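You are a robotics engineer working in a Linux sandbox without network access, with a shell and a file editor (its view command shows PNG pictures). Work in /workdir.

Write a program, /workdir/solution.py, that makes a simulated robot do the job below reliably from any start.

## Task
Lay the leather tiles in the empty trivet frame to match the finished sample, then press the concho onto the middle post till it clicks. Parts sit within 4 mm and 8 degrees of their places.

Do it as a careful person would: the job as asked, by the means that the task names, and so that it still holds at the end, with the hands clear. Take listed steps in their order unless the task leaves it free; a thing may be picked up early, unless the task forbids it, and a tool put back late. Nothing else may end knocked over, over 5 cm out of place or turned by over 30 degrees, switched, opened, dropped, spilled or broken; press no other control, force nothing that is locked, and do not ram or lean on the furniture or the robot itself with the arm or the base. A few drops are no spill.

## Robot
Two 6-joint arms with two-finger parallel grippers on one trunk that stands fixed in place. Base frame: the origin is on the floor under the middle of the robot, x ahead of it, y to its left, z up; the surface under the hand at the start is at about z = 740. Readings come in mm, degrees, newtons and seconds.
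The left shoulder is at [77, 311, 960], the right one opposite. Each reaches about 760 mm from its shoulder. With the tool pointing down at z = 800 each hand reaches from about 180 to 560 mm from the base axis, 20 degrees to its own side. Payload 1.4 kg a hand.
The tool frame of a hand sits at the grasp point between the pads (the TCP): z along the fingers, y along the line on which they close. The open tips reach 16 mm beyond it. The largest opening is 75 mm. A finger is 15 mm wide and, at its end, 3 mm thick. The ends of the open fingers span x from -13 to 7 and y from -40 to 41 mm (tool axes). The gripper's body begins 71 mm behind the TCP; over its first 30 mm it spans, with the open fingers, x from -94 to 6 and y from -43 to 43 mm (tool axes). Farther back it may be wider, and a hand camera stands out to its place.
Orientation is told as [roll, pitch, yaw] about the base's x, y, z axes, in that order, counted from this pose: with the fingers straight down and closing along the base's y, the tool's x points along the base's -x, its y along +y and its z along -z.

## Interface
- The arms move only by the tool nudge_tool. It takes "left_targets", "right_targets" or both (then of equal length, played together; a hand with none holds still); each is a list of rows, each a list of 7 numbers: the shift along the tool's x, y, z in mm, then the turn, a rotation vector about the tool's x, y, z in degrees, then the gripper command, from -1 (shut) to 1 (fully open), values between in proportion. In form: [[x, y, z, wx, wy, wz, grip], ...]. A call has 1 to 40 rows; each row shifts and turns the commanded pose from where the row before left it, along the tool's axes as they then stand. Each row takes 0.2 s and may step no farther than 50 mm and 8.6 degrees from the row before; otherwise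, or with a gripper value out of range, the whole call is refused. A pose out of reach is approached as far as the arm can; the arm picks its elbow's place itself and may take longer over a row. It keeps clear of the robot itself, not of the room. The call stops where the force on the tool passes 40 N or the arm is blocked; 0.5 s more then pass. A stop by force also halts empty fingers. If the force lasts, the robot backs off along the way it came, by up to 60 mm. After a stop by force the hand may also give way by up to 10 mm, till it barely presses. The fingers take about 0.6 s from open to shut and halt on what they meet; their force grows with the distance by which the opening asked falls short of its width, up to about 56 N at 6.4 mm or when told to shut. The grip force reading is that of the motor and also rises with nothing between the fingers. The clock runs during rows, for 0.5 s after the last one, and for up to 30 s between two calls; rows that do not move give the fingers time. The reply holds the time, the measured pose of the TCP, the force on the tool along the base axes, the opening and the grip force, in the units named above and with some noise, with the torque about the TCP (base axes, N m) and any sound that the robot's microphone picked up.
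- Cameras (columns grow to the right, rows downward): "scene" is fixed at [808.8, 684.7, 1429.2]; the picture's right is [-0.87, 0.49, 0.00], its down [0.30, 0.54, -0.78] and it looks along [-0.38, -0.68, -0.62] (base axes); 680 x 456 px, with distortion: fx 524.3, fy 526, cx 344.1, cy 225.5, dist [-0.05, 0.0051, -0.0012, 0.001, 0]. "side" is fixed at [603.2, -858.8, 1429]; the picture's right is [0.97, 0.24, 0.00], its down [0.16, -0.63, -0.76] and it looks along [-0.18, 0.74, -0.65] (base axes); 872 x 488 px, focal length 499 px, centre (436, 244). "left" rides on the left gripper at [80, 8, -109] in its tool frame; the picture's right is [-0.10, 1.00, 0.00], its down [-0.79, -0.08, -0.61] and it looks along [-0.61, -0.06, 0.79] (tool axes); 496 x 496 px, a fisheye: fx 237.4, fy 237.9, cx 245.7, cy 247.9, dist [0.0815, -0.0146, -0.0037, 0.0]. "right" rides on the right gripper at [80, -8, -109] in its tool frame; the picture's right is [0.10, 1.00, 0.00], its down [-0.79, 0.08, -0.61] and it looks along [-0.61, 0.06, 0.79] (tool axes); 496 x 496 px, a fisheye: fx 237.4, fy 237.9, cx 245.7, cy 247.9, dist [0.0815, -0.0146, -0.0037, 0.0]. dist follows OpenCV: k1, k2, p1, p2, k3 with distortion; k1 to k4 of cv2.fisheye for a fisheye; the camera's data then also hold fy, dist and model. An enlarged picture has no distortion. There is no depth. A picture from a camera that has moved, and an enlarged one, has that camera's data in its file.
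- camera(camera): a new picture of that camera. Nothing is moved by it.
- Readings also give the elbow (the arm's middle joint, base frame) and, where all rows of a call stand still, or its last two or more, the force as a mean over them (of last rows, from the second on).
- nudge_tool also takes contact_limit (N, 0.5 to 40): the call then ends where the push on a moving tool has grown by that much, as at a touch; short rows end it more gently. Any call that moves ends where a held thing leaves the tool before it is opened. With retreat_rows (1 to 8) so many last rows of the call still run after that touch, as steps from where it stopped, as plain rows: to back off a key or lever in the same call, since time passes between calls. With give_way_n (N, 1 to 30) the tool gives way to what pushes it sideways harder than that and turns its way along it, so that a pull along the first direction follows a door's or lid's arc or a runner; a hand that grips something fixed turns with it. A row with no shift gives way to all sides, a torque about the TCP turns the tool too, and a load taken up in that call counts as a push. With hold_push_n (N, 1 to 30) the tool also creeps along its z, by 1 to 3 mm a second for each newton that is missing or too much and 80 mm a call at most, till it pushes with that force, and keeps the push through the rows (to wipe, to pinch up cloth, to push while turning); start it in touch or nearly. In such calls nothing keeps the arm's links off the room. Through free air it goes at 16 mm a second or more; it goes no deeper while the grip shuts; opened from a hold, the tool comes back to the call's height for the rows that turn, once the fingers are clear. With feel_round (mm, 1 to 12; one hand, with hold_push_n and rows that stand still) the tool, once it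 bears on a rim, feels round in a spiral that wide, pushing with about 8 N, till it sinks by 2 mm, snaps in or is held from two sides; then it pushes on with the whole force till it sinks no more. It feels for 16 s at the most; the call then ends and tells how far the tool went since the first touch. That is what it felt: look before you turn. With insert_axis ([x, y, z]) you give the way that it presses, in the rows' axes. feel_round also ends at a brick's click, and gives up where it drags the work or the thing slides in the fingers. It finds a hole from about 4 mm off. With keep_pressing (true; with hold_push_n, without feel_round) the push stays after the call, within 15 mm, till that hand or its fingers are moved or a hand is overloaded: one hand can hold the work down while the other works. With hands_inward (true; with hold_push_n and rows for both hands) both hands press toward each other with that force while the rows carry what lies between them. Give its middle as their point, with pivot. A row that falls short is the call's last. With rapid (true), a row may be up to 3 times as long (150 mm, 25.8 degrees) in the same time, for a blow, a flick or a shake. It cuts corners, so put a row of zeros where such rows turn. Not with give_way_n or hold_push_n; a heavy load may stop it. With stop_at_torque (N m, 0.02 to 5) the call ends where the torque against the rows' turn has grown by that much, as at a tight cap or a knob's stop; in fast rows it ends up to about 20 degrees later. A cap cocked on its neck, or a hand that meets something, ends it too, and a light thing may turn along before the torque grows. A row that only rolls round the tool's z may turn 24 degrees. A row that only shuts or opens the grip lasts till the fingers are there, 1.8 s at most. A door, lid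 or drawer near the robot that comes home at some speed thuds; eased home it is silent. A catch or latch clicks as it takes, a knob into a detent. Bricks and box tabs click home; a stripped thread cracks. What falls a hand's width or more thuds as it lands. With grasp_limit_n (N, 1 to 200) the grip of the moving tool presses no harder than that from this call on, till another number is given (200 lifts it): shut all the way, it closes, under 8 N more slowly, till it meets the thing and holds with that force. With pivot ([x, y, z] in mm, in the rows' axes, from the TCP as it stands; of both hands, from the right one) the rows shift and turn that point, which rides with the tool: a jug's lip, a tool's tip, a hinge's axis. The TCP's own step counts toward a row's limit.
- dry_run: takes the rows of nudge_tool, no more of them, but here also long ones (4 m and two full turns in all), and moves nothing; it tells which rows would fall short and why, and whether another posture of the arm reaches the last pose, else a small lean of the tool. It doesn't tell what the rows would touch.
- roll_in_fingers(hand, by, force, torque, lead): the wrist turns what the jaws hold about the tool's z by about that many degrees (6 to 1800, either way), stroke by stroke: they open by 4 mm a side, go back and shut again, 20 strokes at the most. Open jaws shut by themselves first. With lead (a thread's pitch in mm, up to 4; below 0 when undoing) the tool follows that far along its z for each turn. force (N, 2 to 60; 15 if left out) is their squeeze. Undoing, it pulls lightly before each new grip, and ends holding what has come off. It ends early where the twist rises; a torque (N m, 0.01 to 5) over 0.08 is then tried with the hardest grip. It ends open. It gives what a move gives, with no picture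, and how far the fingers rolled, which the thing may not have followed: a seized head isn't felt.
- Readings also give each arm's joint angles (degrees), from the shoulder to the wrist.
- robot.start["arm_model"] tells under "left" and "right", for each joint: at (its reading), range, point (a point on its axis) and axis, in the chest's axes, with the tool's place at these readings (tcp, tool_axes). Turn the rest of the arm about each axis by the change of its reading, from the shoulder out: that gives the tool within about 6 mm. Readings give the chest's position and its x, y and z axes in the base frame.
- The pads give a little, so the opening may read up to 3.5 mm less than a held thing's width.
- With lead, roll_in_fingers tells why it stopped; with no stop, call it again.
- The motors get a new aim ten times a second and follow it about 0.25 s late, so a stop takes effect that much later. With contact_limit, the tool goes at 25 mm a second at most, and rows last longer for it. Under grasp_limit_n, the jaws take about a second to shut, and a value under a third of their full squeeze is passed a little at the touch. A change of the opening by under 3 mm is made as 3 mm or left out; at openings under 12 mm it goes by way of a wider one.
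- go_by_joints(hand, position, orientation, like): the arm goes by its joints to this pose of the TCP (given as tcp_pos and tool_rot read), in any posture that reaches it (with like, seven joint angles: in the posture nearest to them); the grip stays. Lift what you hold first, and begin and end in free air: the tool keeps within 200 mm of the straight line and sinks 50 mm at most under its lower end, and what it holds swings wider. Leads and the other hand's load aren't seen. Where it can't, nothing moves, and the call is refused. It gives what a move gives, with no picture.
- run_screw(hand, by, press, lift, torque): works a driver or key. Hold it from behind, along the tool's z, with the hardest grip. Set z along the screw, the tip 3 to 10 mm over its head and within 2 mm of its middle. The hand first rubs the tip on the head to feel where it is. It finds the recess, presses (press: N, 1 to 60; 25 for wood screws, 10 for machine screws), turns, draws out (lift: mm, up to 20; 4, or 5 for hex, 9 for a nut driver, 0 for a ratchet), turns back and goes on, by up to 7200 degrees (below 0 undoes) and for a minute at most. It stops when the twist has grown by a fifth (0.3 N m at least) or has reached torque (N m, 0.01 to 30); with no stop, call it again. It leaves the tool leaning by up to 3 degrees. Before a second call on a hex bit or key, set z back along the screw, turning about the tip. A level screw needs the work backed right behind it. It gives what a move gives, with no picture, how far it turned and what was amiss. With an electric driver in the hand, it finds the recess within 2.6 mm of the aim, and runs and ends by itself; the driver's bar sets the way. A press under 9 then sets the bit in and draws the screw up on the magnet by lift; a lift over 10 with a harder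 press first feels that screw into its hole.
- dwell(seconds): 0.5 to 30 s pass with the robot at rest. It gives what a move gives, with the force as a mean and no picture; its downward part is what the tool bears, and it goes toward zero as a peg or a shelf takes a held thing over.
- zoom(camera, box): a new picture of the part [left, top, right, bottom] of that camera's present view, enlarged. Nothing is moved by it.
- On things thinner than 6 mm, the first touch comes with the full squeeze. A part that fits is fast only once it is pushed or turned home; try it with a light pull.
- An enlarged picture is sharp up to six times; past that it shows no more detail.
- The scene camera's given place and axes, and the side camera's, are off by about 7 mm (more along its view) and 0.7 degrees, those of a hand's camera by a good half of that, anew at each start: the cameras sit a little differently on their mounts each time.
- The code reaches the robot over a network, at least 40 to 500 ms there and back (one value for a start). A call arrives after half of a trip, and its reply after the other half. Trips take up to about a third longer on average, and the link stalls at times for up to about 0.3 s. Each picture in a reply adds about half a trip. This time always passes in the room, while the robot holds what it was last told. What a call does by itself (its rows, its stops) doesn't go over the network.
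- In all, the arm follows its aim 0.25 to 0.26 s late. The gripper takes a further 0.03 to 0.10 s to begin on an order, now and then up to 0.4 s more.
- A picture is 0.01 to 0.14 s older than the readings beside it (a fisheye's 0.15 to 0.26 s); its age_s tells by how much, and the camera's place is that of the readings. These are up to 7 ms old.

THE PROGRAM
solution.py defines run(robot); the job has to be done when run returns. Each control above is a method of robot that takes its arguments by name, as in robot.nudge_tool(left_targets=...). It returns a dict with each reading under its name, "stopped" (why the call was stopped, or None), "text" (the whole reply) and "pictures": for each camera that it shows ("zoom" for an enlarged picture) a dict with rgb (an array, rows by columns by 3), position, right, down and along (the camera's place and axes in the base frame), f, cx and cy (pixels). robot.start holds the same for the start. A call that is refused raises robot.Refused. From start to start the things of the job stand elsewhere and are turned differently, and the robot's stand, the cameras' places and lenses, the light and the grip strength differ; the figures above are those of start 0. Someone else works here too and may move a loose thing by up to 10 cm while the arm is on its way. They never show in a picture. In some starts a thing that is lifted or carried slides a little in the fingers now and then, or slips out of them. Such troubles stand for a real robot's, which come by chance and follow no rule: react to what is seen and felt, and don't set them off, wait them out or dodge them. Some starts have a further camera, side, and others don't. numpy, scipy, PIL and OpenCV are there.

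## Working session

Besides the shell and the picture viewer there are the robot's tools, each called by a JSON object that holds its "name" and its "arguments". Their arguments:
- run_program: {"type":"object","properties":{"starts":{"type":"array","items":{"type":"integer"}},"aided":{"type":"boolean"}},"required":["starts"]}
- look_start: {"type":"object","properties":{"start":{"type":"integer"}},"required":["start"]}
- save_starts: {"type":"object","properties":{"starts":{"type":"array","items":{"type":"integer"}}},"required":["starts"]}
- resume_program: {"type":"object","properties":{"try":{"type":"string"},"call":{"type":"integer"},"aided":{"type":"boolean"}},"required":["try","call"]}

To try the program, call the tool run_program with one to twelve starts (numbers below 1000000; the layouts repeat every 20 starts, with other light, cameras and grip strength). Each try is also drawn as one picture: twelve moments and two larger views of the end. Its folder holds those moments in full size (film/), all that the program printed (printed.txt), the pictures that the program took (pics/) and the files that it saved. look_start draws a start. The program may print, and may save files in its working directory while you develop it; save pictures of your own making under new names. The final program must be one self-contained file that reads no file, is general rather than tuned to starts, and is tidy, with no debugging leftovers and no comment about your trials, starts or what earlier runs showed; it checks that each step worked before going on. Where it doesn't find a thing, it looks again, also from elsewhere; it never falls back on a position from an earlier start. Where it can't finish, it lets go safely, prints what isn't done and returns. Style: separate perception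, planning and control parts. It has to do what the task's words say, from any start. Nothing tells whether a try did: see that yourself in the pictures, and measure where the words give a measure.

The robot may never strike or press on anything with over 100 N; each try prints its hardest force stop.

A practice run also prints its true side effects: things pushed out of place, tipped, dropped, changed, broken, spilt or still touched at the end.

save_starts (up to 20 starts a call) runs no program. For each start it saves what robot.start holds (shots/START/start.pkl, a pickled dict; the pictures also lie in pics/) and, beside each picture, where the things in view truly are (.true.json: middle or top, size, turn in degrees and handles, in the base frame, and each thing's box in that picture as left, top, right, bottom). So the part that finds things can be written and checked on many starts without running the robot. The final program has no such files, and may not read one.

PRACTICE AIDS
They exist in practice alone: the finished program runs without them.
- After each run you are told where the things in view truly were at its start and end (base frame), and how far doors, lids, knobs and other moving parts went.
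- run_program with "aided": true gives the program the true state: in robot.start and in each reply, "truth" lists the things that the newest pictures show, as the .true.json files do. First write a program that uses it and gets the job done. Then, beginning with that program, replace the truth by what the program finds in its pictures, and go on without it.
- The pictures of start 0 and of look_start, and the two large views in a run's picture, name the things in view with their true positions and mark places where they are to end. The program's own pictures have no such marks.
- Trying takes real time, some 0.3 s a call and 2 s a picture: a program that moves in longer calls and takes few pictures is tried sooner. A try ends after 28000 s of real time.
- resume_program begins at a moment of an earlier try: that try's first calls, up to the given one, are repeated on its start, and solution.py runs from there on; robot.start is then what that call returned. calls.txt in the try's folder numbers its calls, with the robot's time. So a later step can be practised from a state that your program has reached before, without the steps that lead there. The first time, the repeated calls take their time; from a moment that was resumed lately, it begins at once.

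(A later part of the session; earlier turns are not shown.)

```bash
cd /workdir && cat src/30_perception.py
```

```text
# ======================================================================================
# Perception
# ======================================================================================

class Picture:
    """A camera picture with the pose that its camera is believed to have had."""

    def __init__(self, data, camera_pose, joints=None):
        self.rgb = np.ascontiguousarray(data['rgb'], np.uint8)
        self.pose, self.joints = camera_pose, joints
        self.focal = np.array([data['f'], data.get('fy', data['f'])])
        self.centre = np.array([data['cx'], data['cy']]) - 0.5
        self.fisheye = data['dist'] if data.get('model') == 'fisheye' else None

    def grey(self):
        return self.rgb.astype(np.float32) @ np.float32([0.35, 0.5, 0.15])

    def pixels(self, points):
        """Where points, given in the camera's axes, show."""
        side, depth = points[..., :2], points[..., 2]
        if self.fisheye is None:
            scale = 1 / np.maximum(depth, 1e-3)
        else:
            radius = np.hypot(side[..., 0], side[..., 1]) + 1e-9
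            angle = np.arctan2(radius, depth)
            scale = angle * np.polyval([*self.fisheye[::-1], 1], angle ** 2) / radius
        return self.centre + self.focal * side * scale[..., None]

    def rays(self, pixels):
        """The lines of sight, in the camera's axes, of pixels of an enlarged picture."""
        return at_height((pixels - self.centre) / self.focal, 1.0)

    def inside(self, pixels, border=2):
        size = np.array(self.rgb.shape[1::-1])
        return ((pixels >= border) & (pixels <= size - 1 - border)).all(-1)

    def sample(self, pixels, image=None):
        pixels = np.clip(pixels, -10, 10000).astype(np.float32)
        return cv2.remap(self.rgb if image is None else image, pixels[..., 0], pixels[..., 1],
                         cv2.INTER_CUBIC, borderMode=cv2.BORDER_REPLICATE)

    def top_view(self, plane, low, high, step, image=None):
        """The picture redrawn on a patch of a pose's xy plane (rows: x), and what of it is seen."""
        local = (inverse(self.pose) @ plane).astype(np.float32)
        xs, ys = (np.arange(a, b, step, dtype=np.float32) for a, b in zip(low, high))
        points = xs[:, None, None] * local[:3, 0] + ys[None, :, None] * local[:3, 1] + local[:3, 3]
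        pixels = self.pixels(points)
        return self.sample(pixels, image), self.inside(pixels)

    def footprint(self, plane, reach):
        """The bounds of what an enlarged picture shows of a plane within reach of its origin."""
        corners = (square(0.5) + 0.5) * self.rgb.shape[1::-1]
        points, _ = meet(inverse(plane) @ self.pose, self.rays(corners))
        return np.maximum(points[:, :2].min(0), -reach), np.minimum(points[:, :2].max(0), reach)


def meet(camera, rays, height=0.0):
    """Where the rays of a camera meet a level plane, and their slopes (run per unit of rise)."""
    directions = rays @ camera[:3, :3].T
    slopes = directions / np.minimum(directions[:, 2:], -0.05)
    return camera[:3, 3] + slopes * np.reshape(height - camera[2, 3], (-1, 1)), slopes


def line_gradients(points, slopes, normals):
    """How the distances of met points from lines change as the thing with the lines moves."""
    lever = np.column_stack([normals, -(normals * slopes[:, :2]).sum(1)])
    return -np.hstack([lever, np.cross(points, lever) * np.pi / 180])


@dataclass
class Stitches:
    """Lines of sight to stitches (camera axes), their thread (+1 light, -1 dark), their ground."""
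    rays: np.ndarray
    thread: np.ndarray
    ground: np.ndarray

    def __getitem__(self, which):
        return Stitches(self.rays[which], self.thread[which], self.ground[which])

    def __len__(self):
        return len(self.thread)


def find_stitches(picture, plane, reach):
    """Finds small light and dark dashes near a plane, within reach of its origin."""
    step = 0.25
    low, high = picture.footprint(plane, reach)
    if (high - low).min() < 10:
        return Stitches(np.zeros((0, 3)), np.zeros(0), np.zeros((0, 3)))
    view, seen = picture.top_view(plane, low, high, step, np.log(picture.grey() + 15) * 85 - 228)
    view = cv2.GaussianBlur(view, (0, 0), 1.2)
    ground = cv2.medianBlur(np.clip(view, 0, 255).astype(np.uint8), 17).astype(np.float32)
    relief = view - cv2.GaussianBlur(ground, (0, 0), 1.5)
    seen = cv2.erode(seen.astype(np.uint8), np.ones((17, 17)), borderValue=0) > 0
    ring = np.rint(7 * WAYS).astype(int)
    patch = np.array(list(itertools.product(range(-5, 6), repeat=2)))
    patch = patch[np.hypot(*patch.T) < 5.6]
    spots, threads = [], []
    for thread in (1, -1):
        signal = relief * thread
        smooth = cv2.GaussianBlur(signal, (0, 0), 1.3)
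        peaks = np.argwhere((smooth >= cv2.dilate(smooth, np.ones((9, 9)))) & (smooth > 4) & seen)
        drop = (thread * (view[tuple(peaks.T)] - view[tuple((peaks[:, None] + ring).T)])).min(0)
        clear = drop > np.maximum(0.3 * signal[tuple(peaks.T)], 4)
        peaks, drop = peaks[clear], drop[clear]
        if len(peaks):
            strongest = [drop[near].max() for near in cKDTree(peaks).query_ball_point(peaks, 32)]
            peaks = peaks[drop > 0.35 * np.array(strongest)]
        weights = signal[tuple((peaks[:, None] + patch).T)].T
        weights = np.maximum(weights - 0.5 * signal[tuple(peaks.T)][:, None], 0)
        spots.append(peaks + weights @ patch / weights.sum(1)[:, None])
        threads.append(np.full(len(peaks), thread))
    rays = carry(inverse(picture.pose) @ plane, at_height(low + step * np.vstack(spots)))
    grounds = np.zeros((0, 3))
    if len(rays):
        beside = rays[:, None] + at_height(ring * step) @ plane[:3, :3].T @ picture.pose[:3, :3]
        grounds = np.median(picture.sample(picture.pixels(beside)), axis=1)
    return Stitches(rays / np.linalg.norm(rays, axis=1)[:, None], np.concatenate(threads), grounds)


def seam_offsets(shape, camera, rays):
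    """For a camera in a tile's axes: the rays' offsets from the seam, gradients, corner distances."""
    points, slopes = meet(camera, rays)
    offsets = shape.beyond(points, shape.seam)
    ranked = np.sort(offsets, axis=1)
    gradients = line_gradients(points, slopes, shape.normals[offsets.argmax(1)])
    return ranked[:, -1], gradients, -ranked[:, -2]


def fit_tile(shape, guess, camera, stitches, scales=(2, 1, 0.5, 0.25, 0.12, 0.08, 0.08)):
    """Fits a tile's seam to stitches in all six degrees of freedom. Returns it and its stitches."""
    rays = stitches.rays
    place = guess
    for scale in scales:
        offsets, gradients, corner = seam_offsets(shape, inverse(place) @ camera, rays)
        weights = (stitches.thread == shape.thread) / (1 + (offsets / scale) ** 2) ** 2
        weights = weights * np.where(corner > 1.5, 1, 0.3 * (scale > 0.3))
        damping = np.diag([0.01, 0.01, 0.03, 0.01, 0.01, 0.002]) * scale ** 2
        weighted = gradients.T * weights
        place = place @ motion(-np.linalg.solve(weighted @ gradients + damping, weighted @ offsets))
    local = inverse(place) @ camera
    offsets, _, corner = seam_offsets(shape, local, rays)
    own = (np.abs(offsets) < np.where(corner > 1.5, 0.22, 0.6)) & (stitches.thread == shape.thread)
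    sides = shape.beyond(meet(local, rays[own])[0], shape.seam).argmax(1)
    counts = np.bincount(sides, minlength=len(shape.normals))
    quality = own.sum() / shape.stitches if counts.min() >= 2 and local[2, 3] > 20 else 0.0
    colour = colour_of(shape, stitches.ground[own]) if quality else ''
    return Tile(shape, place, colour, quality), own


def colour_of(shape, grounds):
    if shape is not DIAMOND:
        return ''
    red, green, blue = np.median(grounds, axis=0)
    return 'red' if red > 0.6 * green + 0.4 * blue + 0.08 * red else 'teal'


def first_guesses(shape, points):
    """Places and turns of a shape, in the plane, that suit a loop of points best."""
    yaws = np.arange(0, shape.symmetry, 7.5)
    sides = np.degrees(np.arctan2(shape.normals[:, 1], shape.normals[:, 0]))
    guesses = []
    for yaw in yaws:
        normals = headings(sides + yaw)
        reach = points @ normals.T
        extent = np.sort(reach, axis=0)[-3]
        *centre, radius = np.linalg.lstsq(at_height(normals, 1.0), extent, rcond=None)[0]
        misfit = np.abs((reach - normals @ centre).max(1) - radius)
        guesses.append((np.minimum(misfit, 2.5).mean() + 0.2 * abs(radius - shape.seam),
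                        centre, yaw, radius / shape.seam))
    return sorted(guesses, key=lambda guess: guess[0])[:2]


def find_tiles(stitches, camera, height):
    """Finds all tiles whose stitches are seen, lying roughly level at about this height."""
    points, _ = meet(camera, stitches.rays, height)
    tiles, free = [], np.ones(len(points), bool)
    for link, thread in itertools.product((5.2, 9.0), (1, -1)):
        chosen = np.flatnonzero(free & (stitches.thread == thread))
        if len(chosen) < 15:
            continue
        tree = cKDTree(points[chosen])
        _, labels = connected_components(tree.sparse_distance_matrix(tree, link), directed=False)
        for label in np.flatnonzero(np.bincount(labels) >= 15):
            loop = points[chosen[labels == label], :2]
            if np.ptp(loop, axis=0).max() > 95:
                continue
            near = np.flatnonzero(free & (np.hypot(*(points[:, :2] - loop.mean(0)).T) < 50))
            fits = []
            for shape in (shape for shape in SHAPES if shape.thread == thread):
                for misfit, centre, yaw, size in first_guesses(shape, loop):
                    if misfit < 2.2 and 0.7 < size < 1.4:
                        spot = camera[:3, 3] + ([*centre, height] - camera[:3, 3]) / size
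                        scales = (2, 2, 1.5, 1, 1, 0.5, 0.5, 0.25, 0.15, 0.1, 0.1)
                        fits.append(fit_tile(shape, upright(*spot, yaw), camera, stitches[near],
                                             scales))
            fits = [fit for fit in fits if fit[0].quality > 0.6 and tilt_of(fit[0].pose) < 42]
            if fits:
                tile, own = max(fits, key=lambda fit: fit[0].quality - tilt_of(fit[0].pose) / 300)
                tiles.append(tile)
                free[near[own]] = False
    return tiles


def hidden_by(tile, camera, rays):
    """Which of a camera's rays pass through a tile, or close by it."""
    local = inverse(tile.pose) @ camera
    gaps = [tile.shape.beyond(meet(local, rays, depth)[0], tile.shape.edge).max(1)
            for depth in np.linspace(0, -TILE_THICKNESS, 4)]
    return np.min(gaps, axis=0) < 2.5


def read_sample(stitches, camera, raised):
    """Finds the pattern that some raised tiles belong to. Returns its pose and its tiles' colours."""
    slots = pattern()
    for tile, slot in itertools.product(raised, (slots[0], slots[1], slots[8], slots[12])):
        for place in tile.symmetries() if tile.shape is slot.shape else ():
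            centre = place @ inverse(slot.pose)
            centre = centre @ upright(0, 0, 0, -90 * round(yaw_of(centre) / 90))
            fits = [fit_tile(other.shape, centre @ other.pose, camera, stitches)[0] for other in slots]
            found = [fit.quality > 0.45 and apart(fit.pose, centre @ other.pose) < 8
                     for fit, other in zip(fits, slots)]
            if all(found[:8]) and sum(found[8:]) >= 5:
                return centre, [fit.colour for fit in fits]
    return None


def spot_frame(picture):
    """Looks for a dark square rim with pale wood on both sides. Returns a score and its pose."""
    step, reach = 2.0, 380.0
    ahead = picture.pose[:3, 3] + 150 * picture.pose[:3, 2]
    best = (-np.inf, None)
    for yaw in np.arange(-45, 45, 3.0):
        plane = upright(*ahead[:2], LOOSE_TOP + FRAME_RISE + RIM_TOP, yaw)
        view, seen = picture.top_view(plane, [-reach] * 2, [reach] * 2, step, picture.grey())
        view = np.where(seen & (view > 8), np.log(np.maximum(view, 0) + 15), 0).astype(np.float32)
        sides = []
        for axis, sign in itertools.product((0, 1), (1, -1)):
            bands = cv2.blur(view, (64, 3) if axis == 0 else (3, 64))
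            inner, rim, outer = (np.roll(bands, -sign * round(radius / step), axis)
                                 for radius in (66, 84, 106))
            sides.append(np.minimum(inner, outer) - np.where(rim > 2.5, rim, 10))
        score = np.sort(sides, axis=0)[:2].mean(0)
        row, column = np.unravel_index(score.argmax(), score.shape)
        if score.max() > best[0]:
            best = (score.max(), plane @ shift(row * step - reach, column * step - reach, -RIM_TOP))
    return best


def rim_lines(camera):
    """The rim's edges that stand against pale wood from here: normal, radius, height, rounding."""
    lines = []
    for normal in SQUARE.normals:
        out = camera[:2, 3] @ normal
        if out < RIM_OUTER - 3:
            lines.append((*normal, RIM_OUTER - RIM_ROUNDING, RIM_TOP - RIM_ROUNDING, RIM_ROUNDING))
        elif out > RIM_OUTER + 15:
            lines.append((*normal, RIM_OUTER, RIM_FOOT, 0))
        if out > RIM_INNER + 3:
            lines.append((*-normal, -RIM_INNER - RIM_ROUNDING, RIM_TOP - RIM_ROUNDING, RIM_ROUNDING))
        elif out < RIM_INNER - 15:
            lines.append((*-normal, -RIM_INNER, -TILE_THICKNESS, 0))
    return np.array(lines)


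def trace_rim(picture, camera, reach, covers):
    """Finds points of the rim's edges near where they are due. Returns their lines and rays."""
    lines = rim_lines(camera)
    along = np.tile(np.arange(-70, 71, 2.0), len(lines))
    lines = np.repeat(lines, len(along) // len(lines), axis=0)
    normals = at_height(lines[:, :2])
    tangents = np.cross([0, 0, 1], normals)
    due = at_height(normals * (lines[:, 2] + lines[:, 4])[:, None] + tangents * along[:, None],
                    lines[:, 3] + 0.5 * lines[:, 4])
    step = 0.2
    across = np.arange(-reach - 0.6, reach + 0.61, step)
    points = due[:, None] + normals[:, None] * across[:, None]
    grey = cv2.GaussianBlur(picture.grey(), (0, 0), 0.7)
    pixels = [picture.pixels(carry(inverse(camera), points + side * tangents[:, None]))
              for side in (-0.6, 0, 0.6)]
    profile = np.mean([picture.sample(strip, grey) for strip in pixels], axis=0)
    rise = profile[:, 4:] - profile[:, :-4]
    index, peak = np.arange(len(due)), rise[:, 1:-1].argmax(1) + 1
    before, top, after = (rise[index, peak + k] for k in (-1, 0, 1))
    offset = across[peak + 2] + step * (after - before) / np.maximum(4 * top - 2 * (before + after), 1e-6)
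    rays = carry(inverse(camera), due + normals * offset[:, None])
    good = (top >= np.maximum(before, after)) & (top > 3 + 0.05 * profile[index, peak + 2])
    good &= picture.inside(pixels[1]).all(1)
    for tile in covers:
        good &= ~hidden_by(tile, camera, rays)
    return lines[good], rays[good]


def rim_offsets(camera, lines, rays):
    points, slopes = meet(camera, rays, lines[:, 3])
    run = (slopes[:, :2] * lines[:, :2]).sum(1)
    offsets = (points[:, :2] * lines[:, :2]).sum(1) - lines[:, 2] - lines[:, 4] * np.hypot(1, run)
    return offsets, line_gradients(points, slopes, lines[:, :2]), np.hypot(1, run)


@dataclass
class FrameFit:
    """The frame's pose, the laid tiles' poses in it, and how many points bear each side out."""
    pose: np.ndarray
    places: list
    sides: np.ndarray
    stitches: int


def fit_frame(picture, guess, stitches, laid, others, doubt=3.0):
    """Fits the frame, and the tiles that lie flat in it, to a picture; other tiles may cover it."""
    frame, places = guess, [tile.pose for tile in laid]
    due = levelled(guess, LOOSE_TOP + FRAME_RISE)
    trust = np.concatenate([np.array([doubt, doubt, 1.5, 0.4, 0.4, doubt / 3]) ** -2.0,
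                            np.full(3 * len(laid), 2.0)])
    for tile in others:
        stitches = stitches[~hidden_by(tile, picture.pose, stitches.rays)]
    for reach in (2 * doubt, 4, 2, 1.2):
        scale = reach / 4
        covers = laid + [tile.placed(inverse(frame) @ tile.pose) for tile in others]
        lines, rays = trace_rim(picture, inverse(frame) @ picture.pose, reach, covers)
        for _ in range(3):
            camera = inverse(frame) @ picture.pose
            system = np.diag(trust)
            pull = trust * np.concatenate([between(due, frame)] + [
                between(tile.pose, place)[[0, 1, 5]] for tile, place in zip(laid, places)])
            offsets, gradients, stretch = rim_offsets(camera, lines, rays)
            weights = np.where(lines[:, 4] > 0, 1, 0.3) / (1 + (offsets / stretch / scale) ** 2) ** 2
            weights = weights / stretch ** 2
            system[:6, :6] += (gradients.T * weights) @ gradients
            pull[:6] += (gradients.T * weights) @ offsets
            fitting = lines[np.abs(offsets) < 0.4 * stretch]
            sewn = 0
            for index, (tile, place) in enumerate(zip(laid, places)):
                offsets, gradients = laid_offsets(tile.placed(place), camera, stitches)
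                weights = 1 / scale ** 2 / (1 + (offsets / scale) ** 2) ** 2
                columns = np.r_[0:6, 6 + 3 * index:9 + 3 * index]
                system[np.ix_(columns, columns)] += (gradients.T * weights) @ gradients
                pull[columns] += (gradients.T * weights) @ offsets
                sewn += np.sum(np.abs(offsets) < 0.2)
            step = -np.linalg.solve(system, pull)
            frame = frame @ motion(step[:6])
            places = [place @ upright(x, y, 0, yaw)
                      for place, (x, y, yaw) in zip(places, step[6:].reshape(-1, 3))]
    sides = ((fitting[:, :2] * fitting[:, 2:3]) @ SQUARE.normals.T > 1).sum(0)
    return FrameFit(frame, places, sides, sewn)


def laid_offsets(tile, camera, stitches):
    """The offsets of a laid tile's stitches, and their gradients for the frame and for the tile."""
    points, slopes = meet(camera, stitches.rays)
    beyond = tile.shape.beyond(carry(inverse(tile.pose), points), tile.shape.seam)
    ranked = np.sort(beyond, axis=1)
    own = (np.abs(ranked[:, -1]) < 3) & (ranked[:, -2] < -1.5) & (stitches.thread == tile.shape.thread)
    normals = tile.shape.normals[beyond[own].argmax(1)] @ tile.pose[:2, :2].T
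    offsets, gradients, _ = seam_offsets(tile.shape, inverse(tile.pose) @ camera, stitches.rays[own])
    return offsets, np.hstack([line_gradients(points[own], slopes[own], normals),
                               gradients[:, [0, 1, 5]]])


def find_fingertip(pictures, inward):
    """The line of sight to a finger's foremost inner corner; inward is +1 if it faces right.

    The pictures show the same dark finger before different grounds.
    """
    red = np.max([picture.rgb[:, ::inward, 0] for picture in pictures], axis=0)
    red = cv2.GaussianBlur(red.astype(np.float32), (0, 0), 1.0)
    dark, light = np.median(red[-60:, 140:220]), np.median(red[:130])
    labels = cv2.connectedComponents((red < 0.6 * dark + 0.4 * light).astype(np.uint8))[1]
    finger = labels == labels[-30, 180]
    top = finger.any(1).argmax()
    if light < 1.6 * dark or not 40 < top < len(red) - 120:
        return None
    rows, columns = top + np.arange(18, 60), []
    for row in rows:
        edge = np.flatnonzero(finger[row])[-1]
        run = red[row, edge - 5:edge + 7]
        if len(run) < 12 or run[-1] < 1.4 * run[0]:
            return None
        columns.append(edge + 6.5 - np.sum((run - run[0]) / (run[-1] - run[0])))
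    line = np.polyfit(rows, columns, 1)
    if np.std(columns - np.polyval(line, rows)) > 0.4 or not 40 < finger[top + 30].sum() < 62:
        return None
    column = np.polyval(line, top)
    corner = [column if inward > 0 else red.shape[1] - 1 - column, top]
    return pictures[0].rays(np.array([corner]))[0]


def mount_from_fingertips(given, rays):
    """The camera's pose on the hand that puts both open fingertips where they were seen."""
    tips = np.array([[TIP_HALF_WIDTH, side * FULL_OPENING / 2, TIP] for side in (-1, 1)])

    def misfit(change):
        points = carry(inverse(given @ motion(change)), tips)
        offsets = (points - rays * points[:, 2:])[:, :2]
        return np.concatenate([offsets.ravel() / 0.1, change[:3] / 5, change[3:] / 0.4])

    return given @ motion(least_squares(misfit, np.zeros(6)).x)
```

```bash
cd /workdir && cat src/40_planning.py
```

```text
# ======================================================================================
# Planning
# ======================================================================================

HOVER = 25.0                # a pose is looked at and approached from this far above it
PINCH = 4.6                 # the fingertips take a tile this far below its top
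SPARE_OPENING = 14.0        # the fingers come down this much wider than what they take
RELEASE_OPENING = 6.0       # and let go by opening this much
ENTRY_GAP = 2.6             # a tile comes down this far from its neighbours, then slides home
PITCHES = (-30, -15, 0, 10, 20, 30, 38)
LEAST_SLACK = 7.0
VIEW_DISTANCE = 290.0
ROBOT = [(pose(turn([0, 90, 0]), (175, 0, 825)), square(1) * [32, 500], 0),     # its plate
         (shift(60, 300), 48 * WAYS, 1000), (shift(60, -300), 48 * WAYS, 1000)]  # the arms' feet
CROSSING = 230.0            # no hand goes farther than this onto the other one's side


@dataclass(eq=False)
class Frame:
    pose: np.ndarray


class Bench:
    """What is known of the things on the table."""

    def __init__(self):
        self.loose = []         # tiles that are still to be laid, in the base frame
        self.slots = pattern()
        self.laid = {}          # for each filled slot its tile, in the frame's axes
        self.frame = self.sample = self.concho = None
        self.spots = []         # places on the board that a tile was taken from

    def open_slots(self):
        return [slot for slot in self.slots if slot not in self.laid]

    def is_on_sample(self, place):
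        return (self.sample is not None
                and np.abs((inverse(self.sample) @ place)[:2, 3]).max() < FIELD + 10)

    def is_on_frame(self, place, margin=0.0):
        return (self.frame is not None
                and np.abs((inverse(self.frame.pose) @ place)[:2, 3]).max() < RIM_OUTER + margin)

    def slot_of(self, tile):
        """The slot that a tile, given in the frame's axes, properly lies in, if any."""
        if abs(tile.pose[2, 3]) > 1.5 or tilt_of(tile.pose) > 2.5:
            return None
        for slot in self.slots:
            miss = between(slot.pose, tile.pose_near(slot.pose))
            if tile.is_like(slot) and np.hypot(*miss[:2]) < 3.0 and abs(miss[5]) < 6:
                return slot
        return None

    def lacking(self):
        """Whether some open slots have no known tile."""
        slots = self.open_slots()
        return any(sum(map(slot.is_like, self.loose)) < sum(map(slot.is_like, slots))
                   for slot in slots)

    def obstacles(self, without=None, margin=0.0):
        blocks = list(ROBOT)
        tiles = [tile for tile in self.loose if tile is not without]
        if self.frame is not None:
            tiles += [tile.placed(self.frame.pose @ tile.pose) for tile in self.laid.values()]
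            bar = square(1) * [(RIM_OUTER - RIM_INNER) / 2, RIM_OUTER]
            middle = shift((RIM_OUTER + RIM_INNER) / 2)
            blocks += [(self.frame.pose @ upright(0, 0, 0, yaw) @ middle, bar, RIM_TOP)
                       for yaw in range(0, 360, 90)]
            blocks.append((self.frame.pose, POST_RADIUS * WAYS, POST_TOP))
        if self.sample is not None:
            blocks += [(self.sample, square(SAMPLE_HALF_WIDTH), 0), (self.sample, 15 * WAYS, 15)]
        if self.concho is not None:
            blocks.append((self.concho, (CONCHO_RADIUS + 5) * WAYS, 5))
        return Obstacles(blocks + [(tile.pose, tile.shape.border, 0) for tile in tiles], margin)


class Obstacles:
    """Convex prisms, each given by a pose, an outline and the height of its top."""

    def __init__(self, blocks, margin):
        self.planes = np.array([
            np.vstack([np.column_stack([at_height(WAYS), -(WAYS @ outline.T).max(1) - margin]),
                       [0, 0, 1, -top]]) @ inverse(place) for place, outline, top in blocks])

    def gap(self, points):
        return (self.planes[..., :3] @ points.T + self.planes[..., 3:]).max(1).min()


@functools.lru_cache(maxsize=None)
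def hand_points(opening):
    """Points of the fingers, the gripper's body and the camera, in the tool's axes."""
    fingers = [(x, side * (opening / 2 + thickness), TIP - height)
               for height in (0, 3, 7, 12, 20, 40) for side in (-1, 1)
               for thickness in (0, 3 + height / 4)
               for x in np.linspace(-min(TIP_HALF_WIDTH + height / 2, 13),
                                    min(TIP_HALF_WIDTH + height / 2.5, 7.5), 3)]
    body = itertools.product((-94, -50, 6), (-43, 0, 43), (-71, -85))
    camera = itertools.product((70, 100), (-25, 0, 25), [-95])
    return np.array([*fingers, *body, *camera], float)


def underside(tile):
    return carry(tile.pose, at_height(np.vstack([tile.shape.border, [0, 0]]), -TILE_THICKNESS))


@dataclass(eq=False)
class Grip:
    """The tool's pose in the axes of what it takes, the width that it takes, and its risk."""
    pose: np.ndarray
    width: float
    cost: float


@functools.lru_cache(maxsize=None)
def grips_for(shape, rolls=(0,)):
    """Pinches across a tile's middle; the tool leans about the closing line to reach farther."""
    closings = {DIAMOND: (67.5, 112.5), SQUARE: (90,), TRIANGLE: (0, 180)}[shape]
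    grips = []
    for closing, pitch, roll in itertools.product(closings, PITCHES, rolls):
        line = headings([closing])[0]
        extent = shape.border @ line
        depth = PINCH - 3 * abs(np.sin(np.radians(pitch))) + abs(roll) / 4
        tips = pose(leaning(closing - 90, pitch, roll),
                    (*line * (extent.max() + extent.min()) / 2, -depth))
        grips.append(Grip(tips @ shift(z=-TIP), round(np.ptp(extent), 1),
                          (pitch / 8) ** 2 + 2 * abs(roll)))
    return grips


def strain(arm, tool):
    """Grows as a pose of the tool, or the hovering pose above it, nears the arm's limits."""
    slack = min(arm.slack(tool), arm.slack(shift(z=HOVER) @ tool))
    crossing = -tool[1, 3] * np.sign(arm.ideal.base[1])
    return 40 / slack if slack > LEAST_SLACK and crossing < CROSSING else np.inf


def sight_lines(arm, tool, points):
    """Points on the way from the camera to some points."""
    camera = (tool @ arm.mount)[:3, 3]
    return np.vstack(np.linspace(points, camera, 12)[2:-1])


def grasp_cost(arm, tool, opening, points, obstacles):
    """The cost of a grasp: it has to be in reach and clear, with some points in the camera's view."""
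    cost = strain(arm, tool)
    if cost == np.inf or obstacles.gap(sight_lines(arm, tool, points)) < 0:
        return np.inf
    hand = carry(tool, hand_points(opening))
    gap = obstacles.gap(np.vstack([hand, hand + [0, 0, HOVER]]))
    return cost + 20 / gap if gap > 1 else np.inf


def pick_cost(arm, tile, grip, obstacles):
    """The cost of taking a tile with a grip, and which of its alike poses to take it by."""
    corners = carry(tile.pose, at_height(tile.shape.loop))
    return min(((grasp_cost(arm, place @ grip.pose, grip.width + SPARE_OPENING, corners, obstacles),
                 place) for place in tile.symmetries()), key=lambda option: option[0])


def put_cost(arm, target, hold, opening, obstacles):
    """The cost of bringing a held tile to a target, and which of its alike poses to aim at."""
    options = [(np.inf, target.pose)]
    for place in target.symmetries():
        tool = place @ inverse(hold)
        cost = strain(arm, tool)
        if cost < np.inf and obstacles.gap(carry(shift(z=8) @ tool, hand_points(opening))) > 0:
            touching = obstacles.gap(carry(tool, hand_points(opening + RELEASE_OPENING))) < 2
            options.append((cost + 4 * touching, place))
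    return min(options, key=lambda option: option[0])


@dataclass
class Move:
    """A tile to take, by which arm and grip, and the slot or the spot on the board to lay it in."""
    cost: float
    arm: TrueArm = None
    tile: Tile = None
    place: np.ndarray = None
    grip: Grip = None
    slot: Tile = None
    spot: Tile = None


class Planner:
    """Chooses the next move for the bench as it stands."""

    def __init__(self, arms, bench, failures):
        self.arms, self.bench, self.failures = arms, bench, failures
        self.obstacles = functools.lru_cache(maxsize=None)(bench.obstacles)
        self.pick_cost = functools.lru_cache(maxsize=None)(self.pick_cost)
        self.slot_cost = functools.lru_cache(maxsize=None)(self.slot_cost)

    def pick_cost(self, arm, tile, grip, origin):
        cost, place = pick_cost(arm, tile, grip, self.obstacles(origin))
        return cost + grip.cost + 15 * self.failures[arm, grip], place

    def slot_cost(self, arm, slot, grip):
        target = slot.placed(self.bench.frame.pose @ slot.pose)
        return put_cost(arm, target, inverse(grip.pose), grip.width, self.obstacles(None))[0]

    def direct(self, tile, slot, origin=None):
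        moves = [Move(np.inf)]
        for arm, grip in itertools.product(self.arms, grips_for(tile.shape)):
            if self.slot_cost(arm, slot, grip) < np.inf:
                cost, place = self.pick_cost(arm, tile, grip, origin or tile)
                cost += self.slot_cost(arm, slot, grip)
                moves.append(Move(cost, arm, tile, place, grip, slot))
        return min(moves, key=lambda move: move.cost)

    def free_spots(self, tile):
        """The tile laid on the board in all ways that keep it well clear of other things."""
        spots = [tile.placed(upright(*spot[:2, 3], LOOSE_TOP, yaw))
                 for spot in self.bench.spots for yaw in range(0, tile.shape.symmetry, 30)]
        return [spot for spot in spots if self.obstacles(tile).gap(underside(spot)) > 12]

    def relay(self, tile, slot):
        """The move to a spot on the board from which a tile can go on to its slot."""
        grips = itertools.product(self.arms, grips_for(tile.shape, (0, -5, 5, -10, 10)))
        picks = [(*self.pick_cost(arm, tile, grip, tile), arm, grip) for arm, grip in grips]
        picks = sorted((pick for pick in picks if pick[0] < np.inf), key=lambda pick: pick[0])[:8]
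        moves = [Move(np.inf)]
        for spot in self.free_spots(tile) if picks else ():
            onward = min(self.direct(spot, slot, tile).cost, 200 + abs(spot.pose[1, 3]))
            for cost, place, arm, grip in picks:
                cost += put_cost(arm, spot, inverse(grip.pose), grip.width, self.obstacles(tile))[0]
                moves.append(Move(cost + onward, arm, tile, place, grip, spot=spot))
        return min(moves, key=lambda move: move.cost)

    def next_move(self):
        """Strays on the frame go first, then the star, round it, and then the tiles about it."""
        tiles, slots = self.bench.loose, self.bench.open_slots()
        moves = [[self.direct(tile, slot) if tile.is_like(slot) else None for slot in slots]
                 for tile in tiles]
        costs = np.reshape([min(move.cost, 500) if move else 1e4 for row in moves for move in row],
                           (len(tiles), len(slots)))
        pairs = [(not self.bench.is_on_frame(tiles[row].pose, 20), slots[column].shape is not DIAMOND,
                  moves[row][column].cost == np.inf, column, row)
                 for row, column in zip(*linear_sum_assignment(costs)) if moves[row][column]]
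        for *_, indirect, column, row in sorted(pairs):
            move = self.relay(tiles[row], slots[column]) if indirect else moves[row][column]
            if move.cost < np.inf:
                return move
        return None


def entry_for(target, neighbours):
    """The pose nearest to a target at which a tile passes its neighbours and the post freely."""
    steps = np.arange(-12, 12.1, 0.25)
    offsets = np.array(list(itertools.product(steps, steps)))
    own = (carry(target.pose, at_height(target.shape.border))[:, :2] @ WAYS.T).max(0)
    outlines = [POST_RADIUS * WAYS] + [carry(tile.pose, at_height(tile.shape.border))[:, :2]
                                       for tile in neighbours]
    gaps = np.min([((outline @ WAYS.T).min(0) - own - offsets @ WAYS.T).max(1)
                   for outline in outlines], axis=0)
    cost = np.hypot(*offsets.T) + 10 * np.maximum(ENTRY_GAP - gaps, 0)
    return shift(*offsets[cost.argmin()]) @ target.pose


def release_height(tool, opening, obstacles):
    """How far above a pose the tool has to stay so that its opening fingers touch nothing."""
    points = np.vstack([hand_points(opening), hand_points(opening + RELEASE_OPENING)])
    for rise in np.arange(0, 9, 0.25):
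        if obstacles.gap(carry(shift(z=rise) @ tool, points)) > 0.8:
            break
    return rise


def viewpoint(arm, point, obstacles, distance=VIEW_DISTANCE, swing=0.0):
    """The most upright pose of the tool from which its camera sees a point clear of the fingers."""
    x, y = np.asarray(point[:2]) - arm.ideal.base
    for pitch in (0, 8, 16, 24, 32, 40, 48):
        for side in (0, -40, 40):
            rotation = leaning(np.degrees(np.arctan2(y, x)) + swing + side, pitch)
            sight = arm.mount[:3, 3] + distance * turn([0, -8, 0])[:, 2]
            tool = pose(rotation, point - rotation @ sight)
            if arm.slack(tool) > 5 and obstacles.gap(carry(tool, hand_points(FULL_OPENING))) > 15:
                return tool
    return None


def line(start, goal, step):
    """Poses on the straight way from one pose to another, at most a step apart."""
    way = between(start, goal)
    count = int(max(np.linalg.norm(way[:3]) / step, np.linalg.norm(way[3:]) / 5)) + 1
    return [start @ motion(way * part) for part in np.arange(1, count + 1) / count]


def arc(arm, start, goal):
    """Poses on the way on which all joints turn evenly."""
    first, last = arm.joints_for(start), arm.joints_for(goal)
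    count = int(max(np.abs(last - first).max() / 4, apart(start, goal) / 25)) + 1
    return [arm.tool(joints) for joints in np.linspace(first, last, count + 1)[1:]]


def raised(arm, tool, height):
    """A pose lifted by some height, and drawn toward the arm's base as far as its reach needs."""
    inward = arm.ideal.base - tool[:2, 3]
    for back in range(0, 101, 5):
        lifted = shift(*inward * back / np.linalg.norm(inward), height) @ tool
        if arm.slack(lifted) > 3:
            return lifted
    return tool


def route(arm, start, goal, points, obstacles):
    """The lowest way from one pose to another on which the points stay well above all things."""
    best = (-np.inf, None)
    for level in (25, 40, 60, 90, 130, 180):
        ends = [raised(arm, end, max(LOOSE_TOP + level - carry(end, points)[:, 2].min(), 0))
                for end in (start, goal)]
        across = arc(arm, *ends)
        swept = np.vstack([carry(tool, points) for tool in across])
        gap = min(obstacles.gap(swept), swept[:, 2].min() - LOOSE_TOP)
        if gap > best[0]:
            best = (gap, line(start, ends[0], 12) + across + line(ends[1], goal, 10))
        if gap > 14:
            break
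    return best[1]
```

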